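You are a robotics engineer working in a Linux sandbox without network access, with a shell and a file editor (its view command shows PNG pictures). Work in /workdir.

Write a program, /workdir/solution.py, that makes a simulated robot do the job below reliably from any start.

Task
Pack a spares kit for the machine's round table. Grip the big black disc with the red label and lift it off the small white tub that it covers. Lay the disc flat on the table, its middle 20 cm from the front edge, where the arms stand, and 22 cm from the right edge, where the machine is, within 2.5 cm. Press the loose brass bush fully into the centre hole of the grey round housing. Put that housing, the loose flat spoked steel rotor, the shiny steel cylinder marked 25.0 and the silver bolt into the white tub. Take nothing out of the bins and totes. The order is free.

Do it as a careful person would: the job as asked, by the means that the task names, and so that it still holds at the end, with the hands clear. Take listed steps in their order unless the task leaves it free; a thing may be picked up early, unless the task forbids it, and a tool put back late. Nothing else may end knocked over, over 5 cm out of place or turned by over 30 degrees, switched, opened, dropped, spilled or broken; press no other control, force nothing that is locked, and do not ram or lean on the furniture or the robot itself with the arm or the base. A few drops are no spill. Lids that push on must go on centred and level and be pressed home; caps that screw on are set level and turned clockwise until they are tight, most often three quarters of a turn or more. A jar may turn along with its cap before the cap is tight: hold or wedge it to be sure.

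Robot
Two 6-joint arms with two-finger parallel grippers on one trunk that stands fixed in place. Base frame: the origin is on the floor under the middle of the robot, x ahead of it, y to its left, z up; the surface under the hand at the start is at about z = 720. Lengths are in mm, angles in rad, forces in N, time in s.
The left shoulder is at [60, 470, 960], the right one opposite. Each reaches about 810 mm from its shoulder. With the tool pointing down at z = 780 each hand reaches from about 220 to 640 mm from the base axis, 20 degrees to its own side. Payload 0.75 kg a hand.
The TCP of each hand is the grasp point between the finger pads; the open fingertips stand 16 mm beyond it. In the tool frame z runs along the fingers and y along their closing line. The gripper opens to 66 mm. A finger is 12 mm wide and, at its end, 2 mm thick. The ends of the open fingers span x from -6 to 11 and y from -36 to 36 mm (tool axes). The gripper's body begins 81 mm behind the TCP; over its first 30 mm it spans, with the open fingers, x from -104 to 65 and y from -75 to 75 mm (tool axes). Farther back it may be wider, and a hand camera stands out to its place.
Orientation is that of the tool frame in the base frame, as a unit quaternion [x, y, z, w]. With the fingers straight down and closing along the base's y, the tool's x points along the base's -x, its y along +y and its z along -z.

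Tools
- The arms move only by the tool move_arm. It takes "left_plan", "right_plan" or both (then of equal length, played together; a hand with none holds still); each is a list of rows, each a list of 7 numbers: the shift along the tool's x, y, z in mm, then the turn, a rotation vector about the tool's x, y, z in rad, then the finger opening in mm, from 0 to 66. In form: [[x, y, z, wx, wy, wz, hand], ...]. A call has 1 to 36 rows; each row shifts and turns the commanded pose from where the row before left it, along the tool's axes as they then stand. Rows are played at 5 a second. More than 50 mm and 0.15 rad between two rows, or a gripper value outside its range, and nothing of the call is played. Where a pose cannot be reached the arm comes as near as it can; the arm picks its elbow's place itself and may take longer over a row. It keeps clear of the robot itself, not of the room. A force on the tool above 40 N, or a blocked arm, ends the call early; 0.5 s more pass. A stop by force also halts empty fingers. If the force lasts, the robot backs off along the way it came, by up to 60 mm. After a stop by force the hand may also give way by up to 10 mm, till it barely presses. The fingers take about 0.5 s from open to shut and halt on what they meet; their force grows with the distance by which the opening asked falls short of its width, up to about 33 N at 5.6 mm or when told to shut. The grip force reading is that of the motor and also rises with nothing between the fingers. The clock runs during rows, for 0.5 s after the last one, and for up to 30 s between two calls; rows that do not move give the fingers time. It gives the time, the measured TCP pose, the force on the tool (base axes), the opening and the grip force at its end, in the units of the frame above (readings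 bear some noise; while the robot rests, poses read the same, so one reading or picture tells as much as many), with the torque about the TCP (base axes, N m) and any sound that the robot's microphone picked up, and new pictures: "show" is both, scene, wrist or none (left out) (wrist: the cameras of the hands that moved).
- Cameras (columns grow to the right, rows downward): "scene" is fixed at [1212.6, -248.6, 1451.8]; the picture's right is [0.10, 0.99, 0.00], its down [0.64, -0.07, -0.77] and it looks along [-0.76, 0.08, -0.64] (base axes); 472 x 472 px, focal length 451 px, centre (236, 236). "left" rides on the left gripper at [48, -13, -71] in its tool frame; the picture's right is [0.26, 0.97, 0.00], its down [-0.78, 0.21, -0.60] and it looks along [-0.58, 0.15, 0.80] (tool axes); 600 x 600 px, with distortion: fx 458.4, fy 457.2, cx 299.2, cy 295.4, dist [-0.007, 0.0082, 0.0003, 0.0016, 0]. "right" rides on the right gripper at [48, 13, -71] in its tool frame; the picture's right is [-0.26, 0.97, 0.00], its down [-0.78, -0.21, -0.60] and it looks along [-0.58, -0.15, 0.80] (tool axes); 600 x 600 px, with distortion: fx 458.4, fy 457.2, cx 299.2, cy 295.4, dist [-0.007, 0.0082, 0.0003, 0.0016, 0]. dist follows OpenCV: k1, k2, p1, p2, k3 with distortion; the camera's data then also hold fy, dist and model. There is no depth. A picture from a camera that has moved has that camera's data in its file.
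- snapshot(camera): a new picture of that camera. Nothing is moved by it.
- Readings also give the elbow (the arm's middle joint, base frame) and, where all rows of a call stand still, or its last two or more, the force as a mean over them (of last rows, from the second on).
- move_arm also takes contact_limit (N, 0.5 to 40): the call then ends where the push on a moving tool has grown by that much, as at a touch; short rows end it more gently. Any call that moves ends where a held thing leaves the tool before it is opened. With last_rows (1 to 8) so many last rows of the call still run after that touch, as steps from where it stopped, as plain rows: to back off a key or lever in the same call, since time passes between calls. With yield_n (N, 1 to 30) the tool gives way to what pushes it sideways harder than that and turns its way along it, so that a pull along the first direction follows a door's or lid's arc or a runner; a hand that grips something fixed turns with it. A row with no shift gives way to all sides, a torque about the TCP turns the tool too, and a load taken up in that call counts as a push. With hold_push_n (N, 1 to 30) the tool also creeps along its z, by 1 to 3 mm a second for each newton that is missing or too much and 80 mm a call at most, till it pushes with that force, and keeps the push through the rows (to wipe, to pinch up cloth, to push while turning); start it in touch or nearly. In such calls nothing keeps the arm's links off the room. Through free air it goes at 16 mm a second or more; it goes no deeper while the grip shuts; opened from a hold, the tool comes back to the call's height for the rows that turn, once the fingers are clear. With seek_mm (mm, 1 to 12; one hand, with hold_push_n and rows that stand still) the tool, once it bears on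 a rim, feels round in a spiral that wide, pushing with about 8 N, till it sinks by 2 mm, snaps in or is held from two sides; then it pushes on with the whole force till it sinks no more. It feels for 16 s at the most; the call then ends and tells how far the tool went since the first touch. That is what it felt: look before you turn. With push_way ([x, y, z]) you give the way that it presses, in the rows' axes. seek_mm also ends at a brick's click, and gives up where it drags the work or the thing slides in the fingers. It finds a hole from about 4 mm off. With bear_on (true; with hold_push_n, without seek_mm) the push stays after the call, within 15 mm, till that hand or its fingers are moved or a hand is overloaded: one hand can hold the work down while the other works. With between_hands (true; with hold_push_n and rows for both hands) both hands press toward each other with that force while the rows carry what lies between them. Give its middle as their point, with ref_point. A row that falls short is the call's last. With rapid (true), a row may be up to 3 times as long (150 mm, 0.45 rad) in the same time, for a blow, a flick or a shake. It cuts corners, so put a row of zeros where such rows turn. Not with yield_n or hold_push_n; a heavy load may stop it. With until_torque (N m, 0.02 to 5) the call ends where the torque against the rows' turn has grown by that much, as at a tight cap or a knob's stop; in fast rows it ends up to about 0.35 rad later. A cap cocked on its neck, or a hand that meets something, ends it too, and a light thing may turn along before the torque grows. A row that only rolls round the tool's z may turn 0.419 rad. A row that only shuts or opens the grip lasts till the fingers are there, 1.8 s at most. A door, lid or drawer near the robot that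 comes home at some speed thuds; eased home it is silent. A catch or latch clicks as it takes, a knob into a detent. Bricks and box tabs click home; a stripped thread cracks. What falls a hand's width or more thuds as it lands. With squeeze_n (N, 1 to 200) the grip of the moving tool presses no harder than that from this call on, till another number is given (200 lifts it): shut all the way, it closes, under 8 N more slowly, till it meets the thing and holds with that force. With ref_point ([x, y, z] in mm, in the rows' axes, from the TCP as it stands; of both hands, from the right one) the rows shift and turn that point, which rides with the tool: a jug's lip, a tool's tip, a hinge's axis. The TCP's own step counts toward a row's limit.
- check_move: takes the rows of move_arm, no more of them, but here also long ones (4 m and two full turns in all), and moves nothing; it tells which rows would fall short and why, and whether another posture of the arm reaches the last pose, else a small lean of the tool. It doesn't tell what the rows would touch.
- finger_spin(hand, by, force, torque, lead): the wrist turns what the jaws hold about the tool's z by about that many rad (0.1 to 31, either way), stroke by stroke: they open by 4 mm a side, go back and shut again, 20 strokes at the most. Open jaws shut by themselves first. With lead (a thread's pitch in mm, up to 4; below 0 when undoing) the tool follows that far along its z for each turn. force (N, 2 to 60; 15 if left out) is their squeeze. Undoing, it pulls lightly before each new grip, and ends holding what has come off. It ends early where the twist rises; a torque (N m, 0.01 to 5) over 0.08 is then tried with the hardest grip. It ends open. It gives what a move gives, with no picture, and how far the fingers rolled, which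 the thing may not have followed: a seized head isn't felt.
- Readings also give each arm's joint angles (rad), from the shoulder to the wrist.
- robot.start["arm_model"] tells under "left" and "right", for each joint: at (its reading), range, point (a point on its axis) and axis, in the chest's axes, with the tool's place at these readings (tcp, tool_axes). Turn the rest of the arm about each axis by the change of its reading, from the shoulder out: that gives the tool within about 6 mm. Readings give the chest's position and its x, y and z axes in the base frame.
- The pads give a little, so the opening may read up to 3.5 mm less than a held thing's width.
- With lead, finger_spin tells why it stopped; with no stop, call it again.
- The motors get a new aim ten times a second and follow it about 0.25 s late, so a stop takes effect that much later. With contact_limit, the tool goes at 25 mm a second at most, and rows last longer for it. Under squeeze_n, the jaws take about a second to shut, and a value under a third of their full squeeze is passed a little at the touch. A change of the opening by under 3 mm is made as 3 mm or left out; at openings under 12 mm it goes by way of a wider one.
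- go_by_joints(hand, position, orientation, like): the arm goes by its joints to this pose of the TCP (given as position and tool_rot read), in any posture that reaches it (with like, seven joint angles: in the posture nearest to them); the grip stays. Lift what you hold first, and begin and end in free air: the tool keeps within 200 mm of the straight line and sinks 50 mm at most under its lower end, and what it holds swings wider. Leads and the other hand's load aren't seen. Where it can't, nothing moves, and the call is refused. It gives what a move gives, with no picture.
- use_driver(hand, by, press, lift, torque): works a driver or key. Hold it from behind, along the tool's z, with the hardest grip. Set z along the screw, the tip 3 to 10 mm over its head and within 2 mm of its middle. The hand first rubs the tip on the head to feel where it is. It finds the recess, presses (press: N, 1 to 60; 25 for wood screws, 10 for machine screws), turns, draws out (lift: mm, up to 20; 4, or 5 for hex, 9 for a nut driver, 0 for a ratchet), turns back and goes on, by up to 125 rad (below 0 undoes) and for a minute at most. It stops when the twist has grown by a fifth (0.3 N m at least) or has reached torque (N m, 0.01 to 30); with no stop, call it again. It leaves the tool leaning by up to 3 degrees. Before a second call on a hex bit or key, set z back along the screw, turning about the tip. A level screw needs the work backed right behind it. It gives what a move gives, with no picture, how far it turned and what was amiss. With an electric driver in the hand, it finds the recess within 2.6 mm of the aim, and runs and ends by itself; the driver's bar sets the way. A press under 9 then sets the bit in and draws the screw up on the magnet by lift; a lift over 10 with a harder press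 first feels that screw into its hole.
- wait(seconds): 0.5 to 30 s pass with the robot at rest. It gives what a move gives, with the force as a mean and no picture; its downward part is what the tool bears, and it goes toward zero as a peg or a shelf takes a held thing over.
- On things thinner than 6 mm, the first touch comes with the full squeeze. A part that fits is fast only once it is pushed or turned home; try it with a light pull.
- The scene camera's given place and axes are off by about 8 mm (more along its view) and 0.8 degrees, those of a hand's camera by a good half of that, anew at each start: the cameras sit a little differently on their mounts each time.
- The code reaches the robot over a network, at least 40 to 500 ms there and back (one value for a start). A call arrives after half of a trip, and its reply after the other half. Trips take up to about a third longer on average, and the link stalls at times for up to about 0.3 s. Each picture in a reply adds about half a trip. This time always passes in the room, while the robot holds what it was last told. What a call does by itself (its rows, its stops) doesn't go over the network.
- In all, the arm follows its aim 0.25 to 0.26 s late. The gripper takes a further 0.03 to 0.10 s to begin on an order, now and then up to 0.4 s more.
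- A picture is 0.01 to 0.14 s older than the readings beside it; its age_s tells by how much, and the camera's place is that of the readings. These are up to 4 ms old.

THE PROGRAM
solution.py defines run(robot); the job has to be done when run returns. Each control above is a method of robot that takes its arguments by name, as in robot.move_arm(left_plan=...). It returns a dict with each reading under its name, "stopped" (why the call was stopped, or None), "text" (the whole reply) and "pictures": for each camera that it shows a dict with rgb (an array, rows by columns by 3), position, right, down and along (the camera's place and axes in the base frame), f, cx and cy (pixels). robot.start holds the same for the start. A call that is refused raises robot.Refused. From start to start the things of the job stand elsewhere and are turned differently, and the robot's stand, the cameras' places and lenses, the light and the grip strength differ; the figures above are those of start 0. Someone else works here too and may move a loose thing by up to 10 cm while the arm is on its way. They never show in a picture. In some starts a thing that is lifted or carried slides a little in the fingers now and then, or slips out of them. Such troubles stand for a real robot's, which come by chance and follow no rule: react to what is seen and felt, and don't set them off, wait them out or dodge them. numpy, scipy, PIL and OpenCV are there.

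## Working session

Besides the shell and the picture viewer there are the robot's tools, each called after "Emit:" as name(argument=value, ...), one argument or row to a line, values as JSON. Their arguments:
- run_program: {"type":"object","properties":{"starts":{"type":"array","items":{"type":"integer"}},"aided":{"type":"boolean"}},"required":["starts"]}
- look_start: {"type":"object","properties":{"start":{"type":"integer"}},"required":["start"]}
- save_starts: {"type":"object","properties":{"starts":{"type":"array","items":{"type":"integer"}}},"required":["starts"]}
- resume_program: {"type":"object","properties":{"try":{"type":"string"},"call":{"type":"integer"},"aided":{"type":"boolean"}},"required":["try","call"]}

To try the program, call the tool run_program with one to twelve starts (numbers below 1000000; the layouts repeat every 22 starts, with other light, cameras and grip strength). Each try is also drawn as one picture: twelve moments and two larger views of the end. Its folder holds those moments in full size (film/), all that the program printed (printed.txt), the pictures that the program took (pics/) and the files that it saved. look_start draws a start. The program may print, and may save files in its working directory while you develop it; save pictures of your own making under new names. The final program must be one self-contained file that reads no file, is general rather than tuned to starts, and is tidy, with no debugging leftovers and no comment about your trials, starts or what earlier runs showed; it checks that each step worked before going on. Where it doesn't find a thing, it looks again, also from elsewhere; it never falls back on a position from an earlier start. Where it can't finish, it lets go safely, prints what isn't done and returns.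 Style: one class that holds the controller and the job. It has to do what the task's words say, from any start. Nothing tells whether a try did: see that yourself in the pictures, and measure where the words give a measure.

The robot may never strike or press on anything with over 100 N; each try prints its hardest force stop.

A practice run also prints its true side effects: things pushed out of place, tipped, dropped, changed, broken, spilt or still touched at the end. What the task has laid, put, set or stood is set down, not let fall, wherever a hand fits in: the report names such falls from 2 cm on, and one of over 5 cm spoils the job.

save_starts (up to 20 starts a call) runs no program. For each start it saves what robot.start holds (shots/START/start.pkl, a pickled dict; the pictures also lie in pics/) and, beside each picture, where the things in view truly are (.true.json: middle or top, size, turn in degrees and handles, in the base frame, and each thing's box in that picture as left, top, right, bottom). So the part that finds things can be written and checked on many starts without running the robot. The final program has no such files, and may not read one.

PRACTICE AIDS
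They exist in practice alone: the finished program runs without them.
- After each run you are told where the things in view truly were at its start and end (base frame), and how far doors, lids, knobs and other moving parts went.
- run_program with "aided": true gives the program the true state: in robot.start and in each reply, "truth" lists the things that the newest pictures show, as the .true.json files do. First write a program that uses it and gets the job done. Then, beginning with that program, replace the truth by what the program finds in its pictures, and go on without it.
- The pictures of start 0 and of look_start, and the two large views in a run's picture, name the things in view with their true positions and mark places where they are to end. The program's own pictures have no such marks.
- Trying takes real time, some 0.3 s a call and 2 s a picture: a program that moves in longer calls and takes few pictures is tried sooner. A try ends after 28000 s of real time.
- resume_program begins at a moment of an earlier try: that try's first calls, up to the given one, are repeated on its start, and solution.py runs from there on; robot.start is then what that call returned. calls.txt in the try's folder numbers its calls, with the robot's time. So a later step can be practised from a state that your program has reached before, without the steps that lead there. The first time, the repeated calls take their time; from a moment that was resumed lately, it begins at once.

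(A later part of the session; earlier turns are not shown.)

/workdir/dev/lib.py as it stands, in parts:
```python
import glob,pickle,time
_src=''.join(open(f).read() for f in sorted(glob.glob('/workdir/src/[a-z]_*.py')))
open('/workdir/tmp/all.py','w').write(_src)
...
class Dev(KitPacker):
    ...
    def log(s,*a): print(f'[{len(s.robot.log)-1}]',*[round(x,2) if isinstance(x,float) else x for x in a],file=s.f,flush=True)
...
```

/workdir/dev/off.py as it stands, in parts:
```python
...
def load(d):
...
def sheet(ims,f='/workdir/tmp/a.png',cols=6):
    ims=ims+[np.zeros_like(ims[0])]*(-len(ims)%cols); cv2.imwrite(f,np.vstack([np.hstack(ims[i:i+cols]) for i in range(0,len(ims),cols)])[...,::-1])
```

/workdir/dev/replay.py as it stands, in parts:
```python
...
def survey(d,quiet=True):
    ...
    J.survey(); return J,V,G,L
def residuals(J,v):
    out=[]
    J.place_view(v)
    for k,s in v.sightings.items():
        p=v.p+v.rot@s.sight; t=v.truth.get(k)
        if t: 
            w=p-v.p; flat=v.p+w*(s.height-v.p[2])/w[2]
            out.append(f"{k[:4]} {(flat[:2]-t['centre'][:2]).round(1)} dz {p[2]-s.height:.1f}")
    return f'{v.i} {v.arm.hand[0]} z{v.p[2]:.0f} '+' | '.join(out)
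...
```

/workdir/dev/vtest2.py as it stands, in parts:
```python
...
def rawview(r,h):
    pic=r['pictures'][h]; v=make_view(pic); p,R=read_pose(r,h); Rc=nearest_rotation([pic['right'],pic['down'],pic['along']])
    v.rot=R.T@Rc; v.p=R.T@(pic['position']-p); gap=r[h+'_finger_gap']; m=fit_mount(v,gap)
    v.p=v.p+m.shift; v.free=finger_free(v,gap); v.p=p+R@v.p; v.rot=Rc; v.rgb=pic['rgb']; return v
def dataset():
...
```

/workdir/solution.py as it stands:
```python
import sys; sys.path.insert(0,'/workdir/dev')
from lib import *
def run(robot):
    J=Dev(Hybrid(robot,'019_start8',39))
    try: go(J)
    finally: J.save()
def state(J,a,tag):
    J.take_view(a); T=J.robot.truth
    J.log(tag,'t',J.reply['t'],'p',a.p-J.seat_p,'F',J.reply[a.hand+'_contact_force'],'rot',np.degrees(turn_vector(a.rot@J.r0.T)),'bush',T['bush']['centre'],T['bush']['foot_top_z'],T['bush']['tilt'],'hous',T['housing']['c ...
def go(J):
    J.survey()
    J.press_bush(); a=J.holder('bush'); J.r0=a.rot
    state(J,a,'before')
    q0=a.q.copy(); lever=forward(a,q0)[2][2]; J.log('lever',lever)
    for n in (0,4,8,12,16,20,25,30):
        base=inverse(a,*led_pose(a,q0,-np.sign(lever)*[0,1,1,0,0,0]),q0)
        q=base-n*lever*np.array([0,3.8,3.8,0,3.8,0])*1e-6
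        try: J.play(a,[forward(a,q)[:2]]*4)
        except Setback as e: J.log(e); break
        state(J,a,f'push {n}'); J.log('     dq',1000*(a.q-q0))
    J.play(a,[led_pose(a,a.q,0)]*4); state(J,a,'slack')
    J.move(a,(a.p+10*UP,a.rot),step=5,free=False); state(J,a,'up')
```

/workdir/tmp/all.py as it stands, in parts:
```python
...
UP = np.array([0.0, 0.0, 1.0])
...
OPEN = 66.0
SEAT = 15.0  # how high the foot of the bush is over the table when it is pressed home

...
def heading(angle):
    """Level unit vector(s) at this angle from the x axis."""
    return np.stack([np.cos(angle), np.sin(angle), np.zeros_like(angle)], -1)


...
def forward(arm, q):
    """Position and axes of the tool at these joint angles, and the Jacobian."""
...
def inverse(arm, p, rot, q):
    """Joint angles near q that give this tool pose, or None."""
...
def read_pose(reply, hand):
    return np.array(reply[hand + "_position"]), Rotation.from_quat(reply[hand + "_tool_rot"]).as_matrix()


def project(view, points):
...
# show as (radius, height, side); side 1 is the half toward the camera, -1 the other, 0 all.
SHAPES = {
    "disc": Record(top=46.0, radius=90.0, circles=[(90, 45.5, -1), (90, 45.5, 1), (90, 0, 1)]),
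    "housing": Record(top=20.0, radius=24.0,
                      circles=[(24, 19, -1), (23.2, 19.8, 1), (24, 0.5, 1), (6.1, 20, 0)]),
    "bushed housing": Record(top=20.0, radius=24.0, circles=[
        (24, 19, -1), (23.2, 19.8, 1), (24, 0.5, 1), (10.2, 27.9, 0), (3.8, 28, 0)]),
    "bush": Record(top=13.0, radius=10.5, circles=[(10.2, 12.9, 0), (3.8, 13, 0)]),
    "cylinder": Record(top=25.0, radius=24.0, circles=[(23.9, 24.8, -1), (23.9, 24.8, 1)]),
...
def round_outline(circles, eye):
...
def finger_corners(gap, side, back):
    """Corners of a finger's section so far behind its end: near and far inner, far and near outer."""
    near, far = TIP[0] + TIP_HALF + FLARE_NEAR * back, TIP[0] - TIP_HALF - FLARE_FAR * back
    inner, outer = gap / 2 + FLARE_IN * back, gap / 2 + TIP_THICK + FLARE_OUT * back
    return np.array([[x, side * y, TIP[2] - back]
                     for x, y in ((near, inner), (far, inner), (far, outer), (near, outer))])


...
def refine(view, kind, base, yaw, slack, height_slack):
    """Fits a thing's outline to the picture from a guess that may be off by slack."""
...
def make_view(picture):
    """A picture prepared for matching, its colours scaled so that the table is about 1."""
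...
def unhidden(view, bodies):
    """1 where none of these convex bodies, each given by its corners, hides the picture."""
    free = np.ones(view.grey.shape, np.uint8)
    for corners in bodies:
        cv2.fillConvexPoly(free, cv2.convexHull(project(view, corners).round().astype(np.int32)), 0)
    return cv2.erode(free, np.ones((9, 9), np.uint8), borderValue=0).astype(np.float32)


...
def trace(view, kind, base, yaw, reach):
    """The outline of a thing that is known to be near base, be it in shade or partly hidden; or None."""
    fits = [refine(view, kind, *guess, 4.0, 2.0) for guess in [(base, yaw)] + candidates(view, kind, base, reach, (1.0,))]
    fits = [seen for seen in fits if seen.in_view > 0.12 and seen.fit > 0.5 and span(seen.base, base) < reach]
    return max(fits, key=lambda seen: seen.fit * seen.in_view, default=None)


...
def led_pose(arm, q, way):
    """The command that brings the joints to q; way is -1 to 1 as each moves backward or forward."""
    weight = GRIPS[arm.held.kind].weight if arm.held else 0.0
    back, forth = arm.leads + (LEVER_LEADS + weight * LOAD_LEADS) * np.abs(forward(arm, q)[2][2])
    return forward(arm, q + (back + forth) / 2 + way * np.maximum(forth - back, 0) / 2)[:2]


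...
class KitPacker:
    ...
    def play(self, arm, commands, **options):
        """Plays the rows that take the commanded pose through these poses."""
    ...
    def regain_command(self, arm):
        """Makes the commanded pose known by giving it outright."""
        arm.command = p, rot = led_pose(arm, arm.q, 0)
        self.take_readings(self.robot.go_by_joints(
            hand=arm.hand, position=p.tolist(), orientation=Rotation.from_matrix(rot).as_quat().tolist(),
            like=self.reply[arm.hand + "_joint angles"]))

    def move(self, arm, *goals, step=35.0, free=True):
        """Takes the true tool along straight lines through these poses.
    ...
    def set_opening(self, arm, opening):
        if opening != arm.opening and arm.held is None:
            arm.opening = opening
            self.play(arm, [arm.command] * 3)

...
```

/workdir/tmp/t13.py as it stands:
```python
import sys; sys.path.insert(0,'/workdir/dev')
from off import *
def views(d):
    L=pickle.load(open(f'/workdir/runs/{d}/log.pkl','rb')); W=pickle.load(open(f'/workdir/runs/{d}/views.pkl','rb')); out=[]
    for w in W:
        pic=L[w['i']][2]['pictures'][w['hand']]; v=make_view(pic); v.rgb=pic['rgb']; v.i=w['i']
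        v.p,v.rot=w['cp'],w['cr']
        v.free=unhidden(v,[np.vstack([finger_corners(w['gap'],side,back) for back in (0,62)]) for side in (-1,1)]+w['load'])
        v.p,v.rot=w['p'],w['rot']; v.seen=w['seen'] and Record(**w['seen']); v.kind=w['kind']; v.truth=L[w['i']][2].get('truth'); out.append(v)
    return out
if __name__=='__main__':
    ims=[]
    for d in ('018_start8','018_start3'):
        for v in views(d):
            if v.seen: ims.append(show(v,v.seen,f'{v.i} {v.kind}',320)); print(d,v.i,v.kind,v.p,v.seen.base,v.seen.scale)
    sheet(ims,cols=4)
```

```bash
cd /workdir; d=$(ls -d runs/* | tail -1); echo $d; cat $d/printed.txt | head; sed -n '/before/,$p' $d/out.txt | cut -c1-260
```

```text
runs/021_start8
[40] before t 103.8 p [-0.7 -0.1  6.8] F [5.0, -9.4, -1.5] rot [0. 0. 0.] bush [289.0, -19.0, 750.0] [743.0, 756.0] 1 hous [289.0, -19.0, 735.0] []
[40] lever [  -0.  -540.3 -274.3   -2.3  -15.     0. ]
[42] push 0 t 128.7 p [-1.3  0.9  5.4] F [1.8, -3.8, 6.2] rot [0.2 0.  0.1] bush [287.0, -18.0, 747.0] [741.0, 754.0] 1 hous [288.0, -18.0, 735.0] []
[42]      dq [ 0.3  0.8  3.7 -0.9 -1.6  2. ]
[44] push 4 t 130.2 p [-1.2  0.9  5.4] F [-1.0, 4.0, 11.0] rot [0.2 0.  0.1] bush [287.0, -18.0, 747.0] [741.0, 754.0] 1 hous [288.0, -18.0, 735.0] []
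[44]      dq [ 0.2  0.9  3.4 -0.9 -1.5  1.8]
[46] push 8 t 131.7 p [-1.2  1.   5.3] F [6.9, -14.0, 14.3] rot [0.  0.  0.1] bush [287.0, -18.0, 747.0] [741.0, 754.0] 1 hous [288.0, -18.0, 735.0] []
[46]      dq [-0.2 -0.9  7.6 -0.1 -6.6  1.1]
[48] push 12 t 133.2 p [-1.1  1.1  5.3] F [7.3, -16.5, 16.4] rot [-0.2  0.1  0.1] bush [287.0, -18.0, 747.0] [741.0, 754.0] 1 hous [288.0, -18.0, 735.0] []
[48]      dq [ -1.6  -2.5  10.9   4.2 -10.5  -2.6]
[50] push 16 t 134.7 p [-1.1  1.1  5.3] F [-0.3, -1.6, 16.9] rot [-0.2  0.1  0.1] bush [287.0, -18.0, 747.0] [741.0, 754.0] 1 hous [288.0, -18.0, 735.0] []
[50]      dq [ -1.6  -2.5  10.9   4.2 -10.5  -2.6]
[52] push 20 t 136.2 p [-1.1  1.2  5.3] F [5.5, -11.0, 23.1] rot [-0.2  0.1  0.1] bush [287.0, -18.0, 747.0] [741.0, 754.0] 1 hous [288.0, -18.0, 735.0] []
[52]      dq [ -1.6  -2.8  11.5   4.2 -10.8  -2.7]
[54] push 25 t 137.7 p [-1.2  1.3  5.3] F [7.5, -16.1, 28.1] rot [-0.1 -0.1  0.2] bush [287.0, -18.0, 747.0] [740.0, 754.0] 1 hous [287.0, -18.0, 735.0] []
[54]      dq [ -0.   -2.8  11.6  -1.5 -10.5   3.7]
[55] the left arm was stopped: stopped in row 3 (left hand): the force on the tool passed its limit at 40 N (the readings are from after the stop); the commanded pose is now the measured one
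[57] slack t 140.3 p [-0.9  0.8  5.8] F [1.1, -1.9, -6.7] rot [-0.3 -0.1  0.2] bush [288.0, -18.0, 748.0] [741.0, 755.0] 1 hous [288.0, -18.0, 735.0] ['stops so far: 1, the hardest at 40 N']
[58]   mv l t 142.8 to [294. -13. 771.] err [ 2.3 -3.6 11.4] D 518 F [-2.1, 5.1, -2.5] gap 19.4 bush 
[59] up t 142.8 p [ 1.3 -2.8 27.2] F [-2.1, 5.1, -2.5] rot [-1.2 -0.6  0.1] bush [290.0, -22.0, 769.0] [762.0, 776.0] 2 hous [288.0, -18.0, 735.0] ['stops so far: 1, the hardest at 40 N']
```

```bash
cd /workdir; python - <<'E'
def sub(f,a,b,n=1):
    s=open(f).read(); assert s.count(a)>=1,(f,a); open(f,'w').write(s.replace(a,b,n))
sub('dev/replay.py',"def residuals","""def later(d):
    J,V,G,L=survey(d); out={}
    for v in G: out[v.i]=v
    return J,out
def residuals""")
E
cat > tmp/t17.py <<'E'
import sys; sys.path.insert(0,'/workdir/tmp')
from t13 import *
import lib
def draw(v,parts,c,r,n=520):
    k=n/(2*r); uv=project(v,c); M=np.array([[k,0,n/2-k*uv[0]],[0,k,n/2-k*uv[1]]]); im=cv2.warpAffine(v.rgb,M,(n,n),flags=cv2.INTER_CUBIC)
    im=(255*(im/255)**0.6).astype(np.uint8)
    for base,circles in parts:
        for u in project(v,round_outline(circles,v.p-base)[0]+base): cv2.circle(im,tuple(int(round(x)) for x in M@[*u,1]),1,(255,0,0),-1)
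    return im
def at(d,i,ref):
    L=pickle.load(open(f'/workdir/runs/{d}/log.pkl','rb')); w=[w for w in pickle.load(open(f'/workdir/runs/{d}/views.pkl','rb')) if w['i']==ref][-1]
    pic=L[i][2]['pictures'][w['hand']]; v=make_view(pic); v.rgb=pic['rgb']; v.p,v.rot=w['cp'],w['cr']
    v.free=unhidden(v,[np.vstack([finger_corners(w['gap'],side,back) for back in (0,62)]) for side in (-1,1)])
    p0,r0=read_pose(L[ref][2],w['hand']); p1,r1=read_pose(L[i][2],w['hand'])
    v.rot=r1@r0.T@w['rot']; v.p=w['p']+p1-p0+(r1@r0.T-np.eye(3))@(w['p']-p0-(np.array(w['seen']['base'])*[1,1,0]+[0,0,770]-p0)); v.h=w['seen']['base']; return v
if __name__=='__main__':
  ims=[]; H=[(24,21,-1),(23.2,21.8,1),(24,.5,1),(12.2,22,0),(20.5,22,0),(6.1,22,0)]; lib.SHAPES['housing'].circles=H; lib.SHAPES['housing'].top=22
  for d,i,ref in (('021_start8',35,35),('021_start8',37,37),('021_start8',52,37),('019_start3',35,35),('019_start3',42,37),('019_start3',44,37)):
    v=at(d,i,ref); ray=v.rot@[0,-0.13,1]; g=v.p+ray*97
    b=trace(v,'bush',g-13*UP,0,12); b=refine(v,'bush',b.base,0,1,20)
    v.free=v.free*unhidden(v,[np.vstack([b.base+10.5*heading(np.linspace(0,6.3,20))+z*UP for z in (5,13)])])
    g=np.r_[b.base[:2],720.]
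    h=max([refine(v,'housing',g+[x,y,0],0,2,20) for x in (-3,0,3) for y in (-3,0,3)],key=lambda s:s.fit); h=refine(v,'housing',h.base,0,1,20)
    print(d,i,b.base,'%.2f'%b.fit,h.base,'%.2f'%h.fit,'rel',(b.base-h.base).round(2))
    ims.append(draw(v,[(b.base,lib.SHAPES['bush'].circles),(h.base,H)],h.base+22*UP,33*h.scale))
  sheet(ims,cols=3)
E
python tmp/t17.py
```

```text
Traceback (most recent call last):
  File "/workdir/tmp/t17.py", line 19, in <module>
    v=at(d,i,ref); ray=v.rot@[0,-0.13,1]; g=v.p+ray*97
  File "/workdir/tmp/t17.py", line 14, in at
    p0,r0=read_pose(L[ref][2],w['hand']); p1,r1=read_pose(L[i][2],w['hand'])
          ~~~~~~~~~^^^^^^^^^^^^^^^^^^^^^
  File "/workdir/tmp/all.py", line 137, in read_pose
    return np.array(reply[hand + "_position"]), Rotation.from_quat(reply[hand + "_tool_rot"]).as_matrix()
                    ~~~~~^^^^^^^^^^^^^^^^^^^^
KeyError: 'left_position'
```

View /workdir/tmp/a.png

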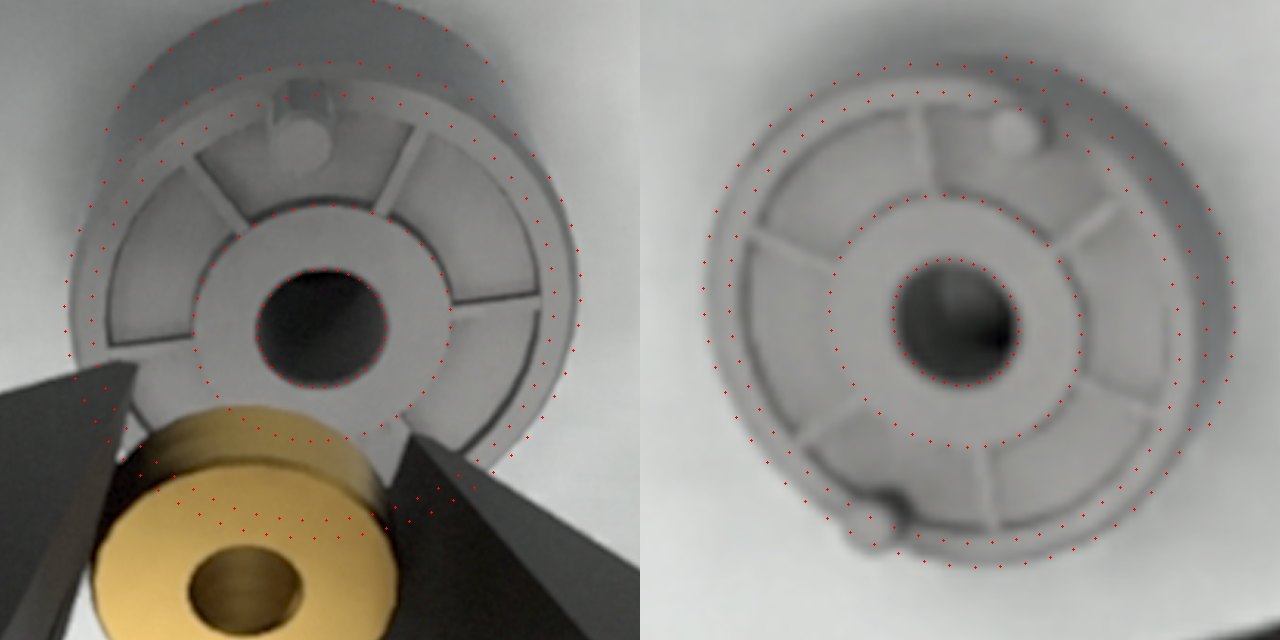

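```bash
cd /workdir; sed -i 's/read_pose(L\[ref\]\[2\]/read_pose(L[ref-1][2]/; s/read_pose(L\[i\]\[2\]/read_pose(L[i-1][2]/' tmp/t17.py; python tmp/t17.py
```

```text
021_start8 35 [294.  -12.2 781.6] 0.98 [294.7 -11.7 721.8] 0.91 rel [-0.7 -0.5 59.8]
021_start8 37 [294.4 -11.7 746.4] 0.96 [293.5 -11.8 721.4] 0.86 rel [ 0.9  0.1 25. ]
021_start8 52 [292.2 -10.6 741.9] 0.94 [292.3 -10.8 720.9] 0.81 rel [-0.1  0.2 21. ]
019_start3 35 [308.5 -33.5 782.8] 1.00 [307.8 -29.3 720.5] 0.91 rel [ 0.7 -4.2 62.3]
019_start3 42 [306.9 -29.  741. ] 1.00 [306.8 -28.8 720.2] 0.80 rel [ 0.1 -0.3 20.8]
019_start3 44 [321.1 -36.9 738.9] 1.00 [321.6 -37.8 720.6] 0.83 rel [-0.5  0.9 18.3]
```

View /workdir/tmp/a.png

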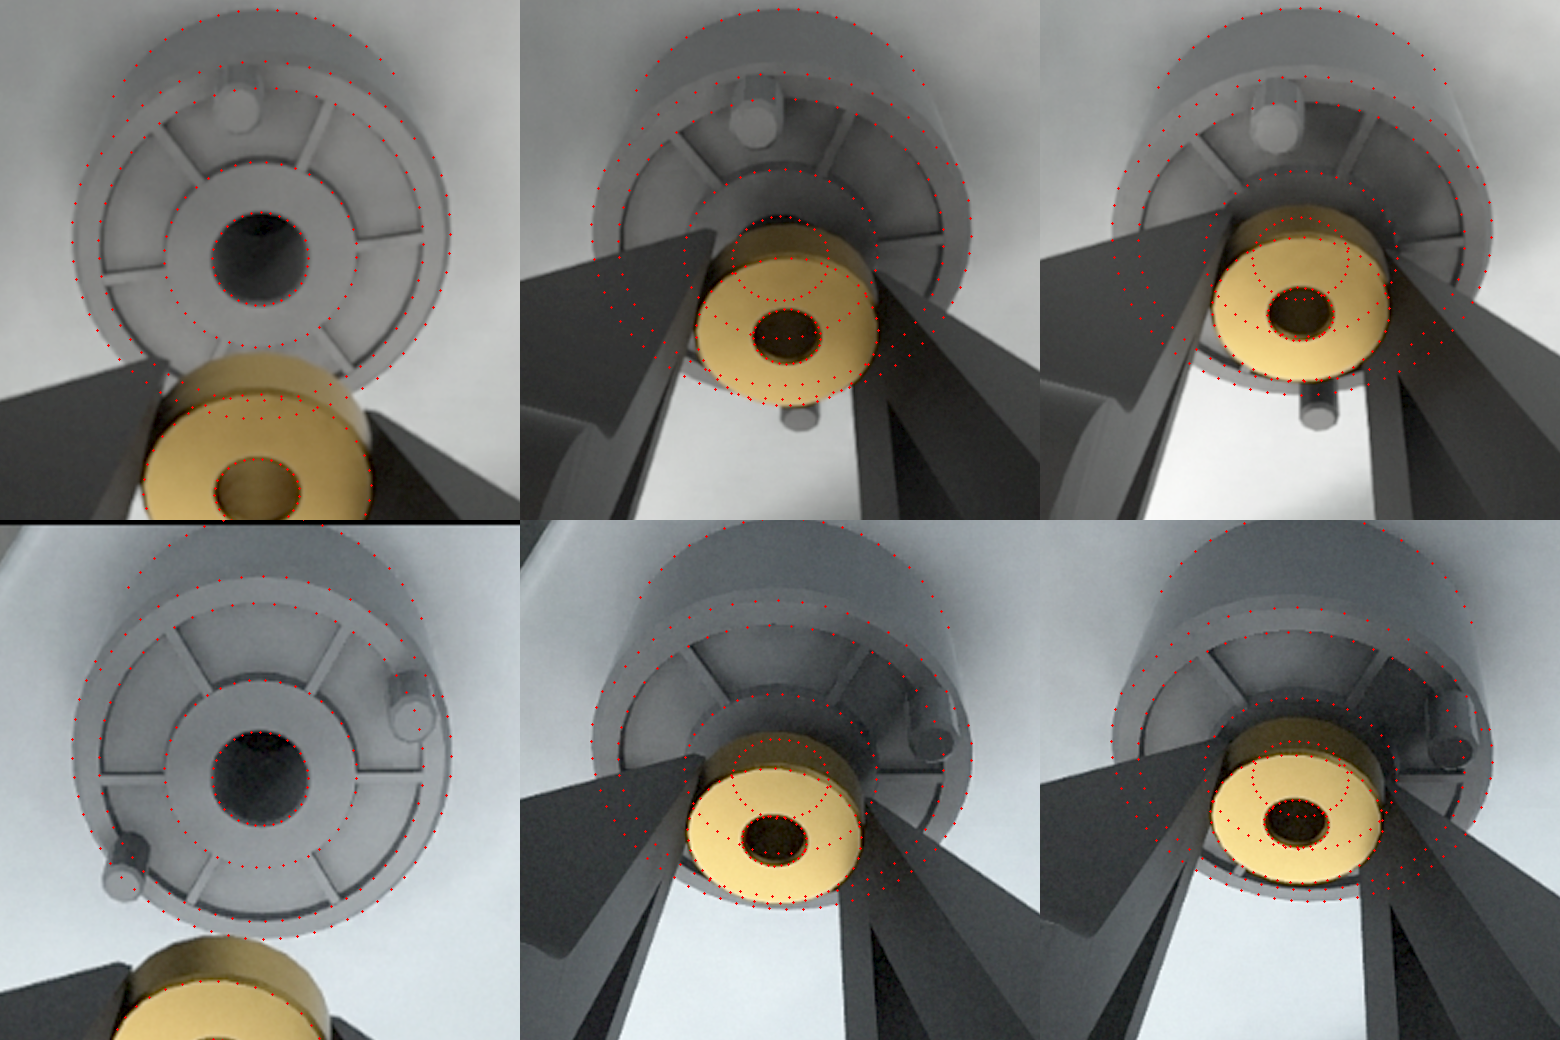

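```bash
cd /workdir; python - <<'E'
s=open('solution.py').read()
i=s.index('    for n in (0,4')
s=s[:i]+'''    for n in (0,15,24,24,28,32,36,42,50):
        base=inverse(a,*led_pose(a,q0,-np.sign(lever)*[0,1,1,0,0,0]),q0)
        q=base-n*lever*np.array([0,3.8,3.0,0,3.8,0])*1e-6
        try: J.play(a,[forward(a,q)[:2]]*5)
        except Setback as e:
            J.log(str(e)[:60]); state(J,a,f'stopped {n}'); J.regain_command(a); state(J,a,'regained')
            J.play(a,[forward(a,base)[:2]]*2)
            continue
        state(J,a,f'push {n}'); J.log('     dq',1000*(a.q-q0),J.reply['left_mean force'])
        if a.p[2]-J.seat_p[2]<3: break
    J.play(a,[led_pose(a,a.q,0)]*4); state(J,a,'slack')
    J.move(a,(a.p+10*UP,a.rot),step=5,free=False); state(J,a,'up')
'''
s=s.replace("""[l for l in J.reply['text'].split('\\n') if not l.startswith(('left_','right_','chest','t:','left joints'))]""","""[l[:60] for l in J.reply['text'].split('\\n') if not l.startswith(('left_','right_','chest','t:','left joints','stop'))]""")
open('solution.py','w').write(s)
E
```

```text
(no output)
```

Emit:
resume_program(
  try="019_start8",
  call=39,
  aided=true,
)

```text
start 8: the program ran to its end; ended at 146 s after 29 calls; force stops 2, the hardest at 46 N; side effects: tall housing/cap is still touched; picture: runs/022_start8/film.png
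truly, at the start (base frame, mm): disc middle [440.0, -90.0, 773.0], turned -90.0 degrees; tall housing middle [289.0, -19.0, 735.0], turned 138.0 degrees; rotor middle [348.0, 164.0, 726.0], turned 98.0 degrees; weighing tub middle [440.0, -90.0, 750.0], turned -90.0 degrees; setting master middle [469.0, 108.0, 732.0], turned 115.0 degrees; bolt middle [244.0, -104.0, 729.0], turned 123.0 degrees; brass bush middle [330.0, 70.0, 726.0], turned -90.0 degrees; parts scale tare button middle [294.0, 335.0, 739.0], slid to -0.0 (shut 0.0, open 2.0)
truly, at the end (base frame, mm): disc middle [440.0, -90.0, 773.0], turned -90.0 degrees; tall housing middle [288.0, -17.0, 735.0], turned 138.0 degrees; rotor middle [348.0, 164.0, 726.0], turned 98.0 degrees; weighing tub middle [440.0, -90.0, 750.0], turned -90.0 degrees; setting master middle [469.0, 108.0, 732.0], turned 115.0 degrees; bolt middle [244.0, -104.0, 729.0], turned 123.0 degrees; brass bush middle [287.0, -18.0, 759.0], turned -99.0 degrees; parts scale tare button middle [294.0, 335.0, 739.0], slid to -0.0 (shut 0.0, open 2.0); parts scale middle [380.0, 390.0, 729.0], turned -90.0 degrees
truly, parts that move: parts scale tare button slides from 0 (shut) to 2 (open) mm: -0 at the start, -0 to -0 on the way, -0 at the end
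```

```bash
cd /workdir; d=$(ls -d runs/* | tail -1); echo $d; cat $d/printed.txt | head; sed -n '/before/,$p' $d/out.txt | cut -c1-260
```

```text
runs/022_start8
[40] before t 103.8 p [-0.7 -0.1  6.8] F [5.0, -9.4, -1.5] rot [0. 0. 0.] bush [289.0, -19.0, 749.0] [743.0, 756.0] 1 hous [289.0, -19.0, 735.0] []
[40] lever [  -0.  -540.3 -274.3   -2.3  -15.     0. ]
[42] push 0 t 125.8 p [-1.1  1.1  5.4] F [2.5, -2.6, 5.9] rot [0.2 0.  0.1] bush [288.0, -18.0, 747.0] [741.0, 754.0] 1 hous [288.0, -18.0, 735.0] []
[42]      dq [-0.2  0.5  4.3 -0.9 -1.9  1.4] [1.52, -3.21, 5.47]
[44] push 15 t 127.5 p [-1.   1.2  5.3] F [0.6, -2.6, 18.9] rot [0.1 0.1 0. ] bush [288.0, -18.0, 747.0] [741.0, 754.0] 1 hous [288.0, -18.0, 735.0] []
[44]      dq [-1.1 -0.2  6.1  1.3 -4.2 -1.7] [1.98, -4.76, 19.18]
[46] push 24 t 129.2 p [-1.   1.2  5.3] F [3.7, -8.7, 27.3] rot [ 0. -0.  0.] bush [288.0, -18.0, 747.0] [741.0, 754.0] 1 hous [288.0, -18.0, 735.0] []
[46]      dq [-0.7 -1.2  8.3 -0.  -7.1 -0.6] [4.66, -9.98, 27.43]
[48] push 24 t 130.9 p [-1.   1.3  5.3] F [3.8, -8.3, 27.8] rot [ 0. -0.  0.] bush [288.0, -18.0, 747.0] [741.0, 754.0] 1 hous [288.0, -18.0, 735.0] []
[48]      dq [-0.8 -1.5  8.9 -0.  -7.4 -0.7] [3.56, -8.28, 27.18]
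[50] push 28 t 132.6 p [-1.   1.3  5.3] F [1.5, -4.1, 30.7] rot [0.  0.  0.1] bush [288.0, -18.0, 747.0] [741.0, 754.0] 1 hous [288.0, -18.0, 735.0] []
[50]      dq [-0.8 -1.5  8.8 -0.  -7.3  0.5] [2.16, -4.97, 30.47]
[52] push 32 t 134.2 p [-1.   1.3  5.3] F [5.2, -11.7, 35.5] rot [0.  0.  0.1] bush [288.0, -18.0, 747.0] [740.0, 754.0] 1 hous [288.0, -18.0, 735.0] []
[52]      dq [-0.8 -1.5  8.8 -0.  -7.3  0.5] [5.55, -11.39, 34.98]
[54] push 36 t 135.9 p [-1.   1.4  5.3] F [-0.7, 3.4, 36.5] rot [ 0.1 -0.1  0.1] bush [288.0, -17.0, 747.0] [740.0, 754.0] 1 hous [288.0, -18.0, 735.0] []
[54]      dq [-0.2 -1.1  8.1 -2.2 -5.8  2.2] [-0.5, 1.97, 35.93]
[55] the left arm was stopped: stopped in row 3 (left hand): the 
[56] stopped 42 t 137.0 p [-1.   1.2  5.3] F [-1.2, 1.7, 1.9] rot [-0.   0.2  0.1] bush [288.0, -18.0, 747.0] [741.0, 754.0] 1 hous [288.0, -18.0, 735.0] []
[58] regained t 137.9 p [-1.4  2.2  5.6] F [-5.5, 12.5, -1.0] rot [0.1 0.2 0.2] bush [287.0, -17.0, 747.0] [741.0, 754.0] 0 hous [287.0, -17.0, 735.0] []
[60] the left arm was stopped: stopped in row 4 (left hand): the 
[61] stopped 50 t 140.2 p [-0.9  2.   5.4] F [-1.4, 2.0, 0.6] rot [0.  0.  0.2] bush [288.0, -17.0, 747.0] [741.0, 754.0] 1 hous [288.0, -17.0, 735.0] []
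[63] regained t 141.1 p [-0.4  0.7  5.4] F [5.9, -14.7, -0.2] rot [-0.2 -0.   0.2] bush [288.0, -18.0, 747.0] [741.0, 754.0] 1 hous [288.0, -18.0, 735.0] []
[66] slack t 143.5 p [-0.8  1.1  6.1] F [-0.1, 1.4, -0.2] rot [0.1 0.1 0.2] bush [288.0, -18.0, 748.0] [742.0, 755.0] 1 hous [288.0, -17.0, 735.0] []
[67]   mv l t 146.0 to [294. -13. 771.] err [-0.2 -0.5  0.5] D 519 F [0.0, 1.2, -2.2] gap 19.4 bush 
[68] up t 146.0 p [-1.   0.6 16.6] F [0.0, 1.2, -2.2] rot [0.1 0.2 0.1] bush [287.0, -18.0, 759.0] [752.0, 765.0] 1 hous [288.0, -17.0, 735.0] []
```

```bash
cd /workdir; python - <<'E'
s=open('solution.py').read()
i=s.index('    q0=a.q.copy()')
s=s[:i]+'''    def push(ns):
        q0=a.q.copy(); lever=forward(a,q0)[2][2]
        for n in ns:
            base=inverse(a,*led_pose(a,q0,-np.sign(lever)*[0,1,1,0,0,0]),q0)
            q=base-n*lever*np.array([0,3.8,3.0,0,3.8,0])*1e-6
            J.play(a,[forward(a,q)[:2]]*5); state(J,a,f'push {n}')
        J.play(a,[led_pose(a,a.q,0)]*2)
    push((0,10))
    held,a.held=a.held,None
    J.set_opening(a,27.); state(J,a,'open')
    J.move(a,(a.p+5*UP,a.rot),step=5,free=False); J.set_opening(a,0.); J.play(a,[a.command]*2); a.held=held; state(J,a,'regrip')
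    push((0,5,10,15,20,25,30))
    J.move(a,(a.p+10*UP,a.rot),step=5,free=False); state(J,a,'up')
'''
open('solution.py','w').write(s)
E
```

```text
(no output)
```

Emit:
resume_program(
  try="019_start8",
  call=39,
  aided=true,
)

```text
start 8: the program ran to its end; ended at 154 s after 29 calls; force stops 0; side effects: tall housing/cap is still touched; picture: runs/023_start8/film.png
truly, at the start (base frame, mm): disc middle [440.0, -90.0, 773.0], turned -90.0 degrees; tall housing middle [289.0, -19.0, 735.0], turned 138.0 degrees; rotor middle [348.0, 164.0, 726.0], turned 98.0 degrees; weighing tub middle [440.0, -90.0, 750.0], turned -90.0 degrees; setting master middle [469.0, 108.0, 732.0], turned 115.0 degrees; bolt middle [244.0, -104.0, 729.0], turned 123.0 degrees; brass bush middle [330.0, 70.0, 726.0], turned -90.0 degrees; parts scale tare button middle [294.0, 335.0, 739.0], slid to -0.0 (shut 0.0, open 2.0)
truly, at the end (base frame, mm): disc middle [440.0, -90.0, 773.0], turned -90.0 degrees; tall housing middle [286.0, -15.0, 745.0], turned 137.0 degrees; rotor middle [348.0, 164.0, 726.0], turned 98.0 degrees; weighing tub middle [440.0, -90.0, 750.0], turned -90.0 degrees; setting master middle [469.0, 108.0, 732.0], turned 115.0 degrees; bolt middle [244.0, -104.0, 729.0], turned 123.0 degrees; brass bush middle [286.0, -15.0, 754.0], turned -105.0 degrees; parts scale tare button middle [294.0, 335.0, 739.0], slid to -0.0 (shut 0.0, open 2.0); parts scale middle [380.0, 390.0, 729.0], turned -90.0 degrees
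truly, parts that move: parts scale tare button slides from 0 (shut) to 2 (open) mm: -0 at the start, -0 to -0 on the way, -0 at the end
```

```bash
cd /workdir; d=$(ls -d runs/* | tail -1); echo $d; cat $d/printed.txt | head; sed -n '/before/,$p' $d/out.txt | cut -c1-260
```

```text
runs/023_start8
[40] before t 103.8 p [-0.7 -0.1  6.8] F [5.0, -9.4, -1.5] rot [0. 0. 0.] bush [289.0, -20.0, 750.0] [743.0, 756.0] 1 hous [289.0, -19.0, 735.0] []
[42] push 0 t 129.5 p [-1.   0.9  5.4] F [3.5, -4.8, 6.0] rot [0.2 0.  0.1] bush [288.0, -18.0, 747.0] [741.0, 754.0] 1 hous [288.0, -18.0, 735.0] []
[44] push 10 t 131.2 p [-0.9  0.9  5.3] F [6.0, -12.1, 15.4] rot [0.2 0.  0.1] bush [288.0, -18.0, 747.0] [741.0, 754.0] 1 hous [288.0, -18.0, 735.0] []
[47] open t 133.7 p [-0.6  0.8  5.4] F [7.3, -15.7, -0.1] rot [ 0.  -0.2  0.1] bush [285.0, -19.0, 747.0] [740.0, 755.0] 4 hous [285.0, -19.0, 735.0] []
[48]   mv l t 135.8 to [294. -13. 766.] err [ 0.5 -1.6  1.4] D 518 F [4.9, -10.4, -1.5] gap 27.4  
[51] regrip t 138.1 p [-0.5  0.4 12.1] F [-2.1, 5.7, 0.5] rot [-0.2 -0.1  0.2] bush [287.0, -17.0, 747.0] [739.0, 755.0] 6 hous [287.0, -17.0, 735.0] []
[53] push 0 t 139.8 p [-0.4  0.6 11.4] F [-0.9, 2.3, 4.3] rot [-0.4 -0.2  0.2] bush [287.0, -17.0, 746.0] [738.0, 754.0] 6 hous [287.0, -17.0, 735.0] []
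[55] push 5 t 141.5 p [-0.7  0.8 10.6] F [4.9, -12.5, 9.1] rot [-0.3 -0.1  0.2] bush [287.0, -16.0, 746.0] [738.0, 754.0] 4 hous [286.0, -16.0, 735.0] []
[57] push 10 t 143.2 p [-1.3  1.3  9.1] F [-2.2, 4.5, 11.4] rot [-0.3  0.   0.2] bush [286.0, -16.0, 745.0] [738.0, 752.0] 1 hous [286.0, -16.0, 735.0] []
[59] push 15 t 144.8 p [-1.8  2.1  7.4] F [-2.2, 2.5, 15.2] rot [-0.   0.2  0.2] bush [286.0, -15.0, 744.0] [737.0, 750.0] 0 hous [286.0, -15.0, 735.0] []
[61] push 20 t 146.5 p [-1.9  2.5  6.4] F [1.2, -2.1, 19.2] rot [0.1 0.2 0.3] bush [286.0, -15.0, 744.0] [737.0, 750.0] 0 hous [286.0, -15.0, 735.0] []
[63] push 25 t 148.2 p [-2.4  3.2  5.7] F [-2.5, 3.3, 20.6] rot [0.4 0.3 0.3] bush [286.0, -14.0, 744.0] [737.0, 750.0] 1 hous [286.0, -14.0, 735.0] []
[65] push 30 t 149.9 p [-2.4  3.3  5.2] F [8.7, -18.1, 28.6] rot [0.3 0.2 0.3] bush [286.0, -14.0, 744.0] [737.0, 750.0] 1 hous [286.0, -14.0, 735.0] []
[67]   mv l t 153.6 to [292. -11. 771.] err [ 0.9 -0.3  0.2] D 517 F [0.0, 1.1, -2.5] gap 19.1 bush 
[68] up t 153.6 p [-1.6  2.6 15.5] F [0.0, 1.1, -2.5] rot [0.2 0.1 0.3] bush [286.0, -15.0, 754.0] [747.0, 761.0] 1 hous [286.0, -15.0, 745.0] []
```

```bash
cd /workdir; cat > tmp/ed.py <<'E'
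def sub(f,a,b,n=1):
    s=open(f).read(); assert s.count(a)>=1,(f,a); open(f,'w').write(s.replace(a,b,n))
def between(f,a,b,new):
    s=open(f).read(); i=s.index(a); j=s.index(b,i) if b else len(s); open(f,'w').write(s[:i]+new+s[j:])
A,B,C,D,E,F,G,H=['/workdir/src/'+n+'.py' for n in 'a_geometry b_vision c_classify d_room e_control f_seeing g_planning h_job'.split()]
E
sed -i 's/v.free=finger_free(v,gap)/v.free=unhidden(v,[np.vstack([finger_corners(gap,side,back) for back in (0,62)]) for side in (-1,1)])/' dev/vtest2.py
python dev/vtest2.py housing bush
python - <<'E'
import sys; sys.path.insert(0,'/workdir/tmp')
from ed import *
sub(A,'SEAT = 15.0','SEAT = 17.0')
between(B,'    "housing": Record(top=20.0','    "bush": Record','''    "housing": Record(top=22.0, radius=24.0, circles=HOUSING + [(6.1, 22, 0)]),
    "bushed housing": Record(top=22.0, radius=24.0, circles=HOUSING + [(10.2, 29.9, 0), (3.8, 30, 0)]),
''')
sub(B,'SHAPES = {','HOUSING = [(24, 21, -1), (23.2, 21.8, 1), (24, 0.5, 1), (20.5, 22, 0), (12.2, 22, 1)]\nSHAPES = {')
E
python dev/vtest2.py housing
```

```text
[(('ok', 'bush'), 60), (('ok', 'housing'), 39)]
housing ok [0.6 0.6 0.6 0.7 0.7 0.8 0.8 0.8 0.8 0.8 0.9 0.9 0.9 0.9]
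housing fp []
bush ok [0.8 0.9 0.9 0.9 0.9 1.  1.  1.  1.  1.  1.  1.  1.  1. ]
bush fp []
[(('ok', 'housing'), 39)]
housing ok [0.6 0.7 0.7 0.8 0.8 0.8 0.8 0.8 0.8 0.8 0.9 0.9 0.9 0.9]
housing fp []
```

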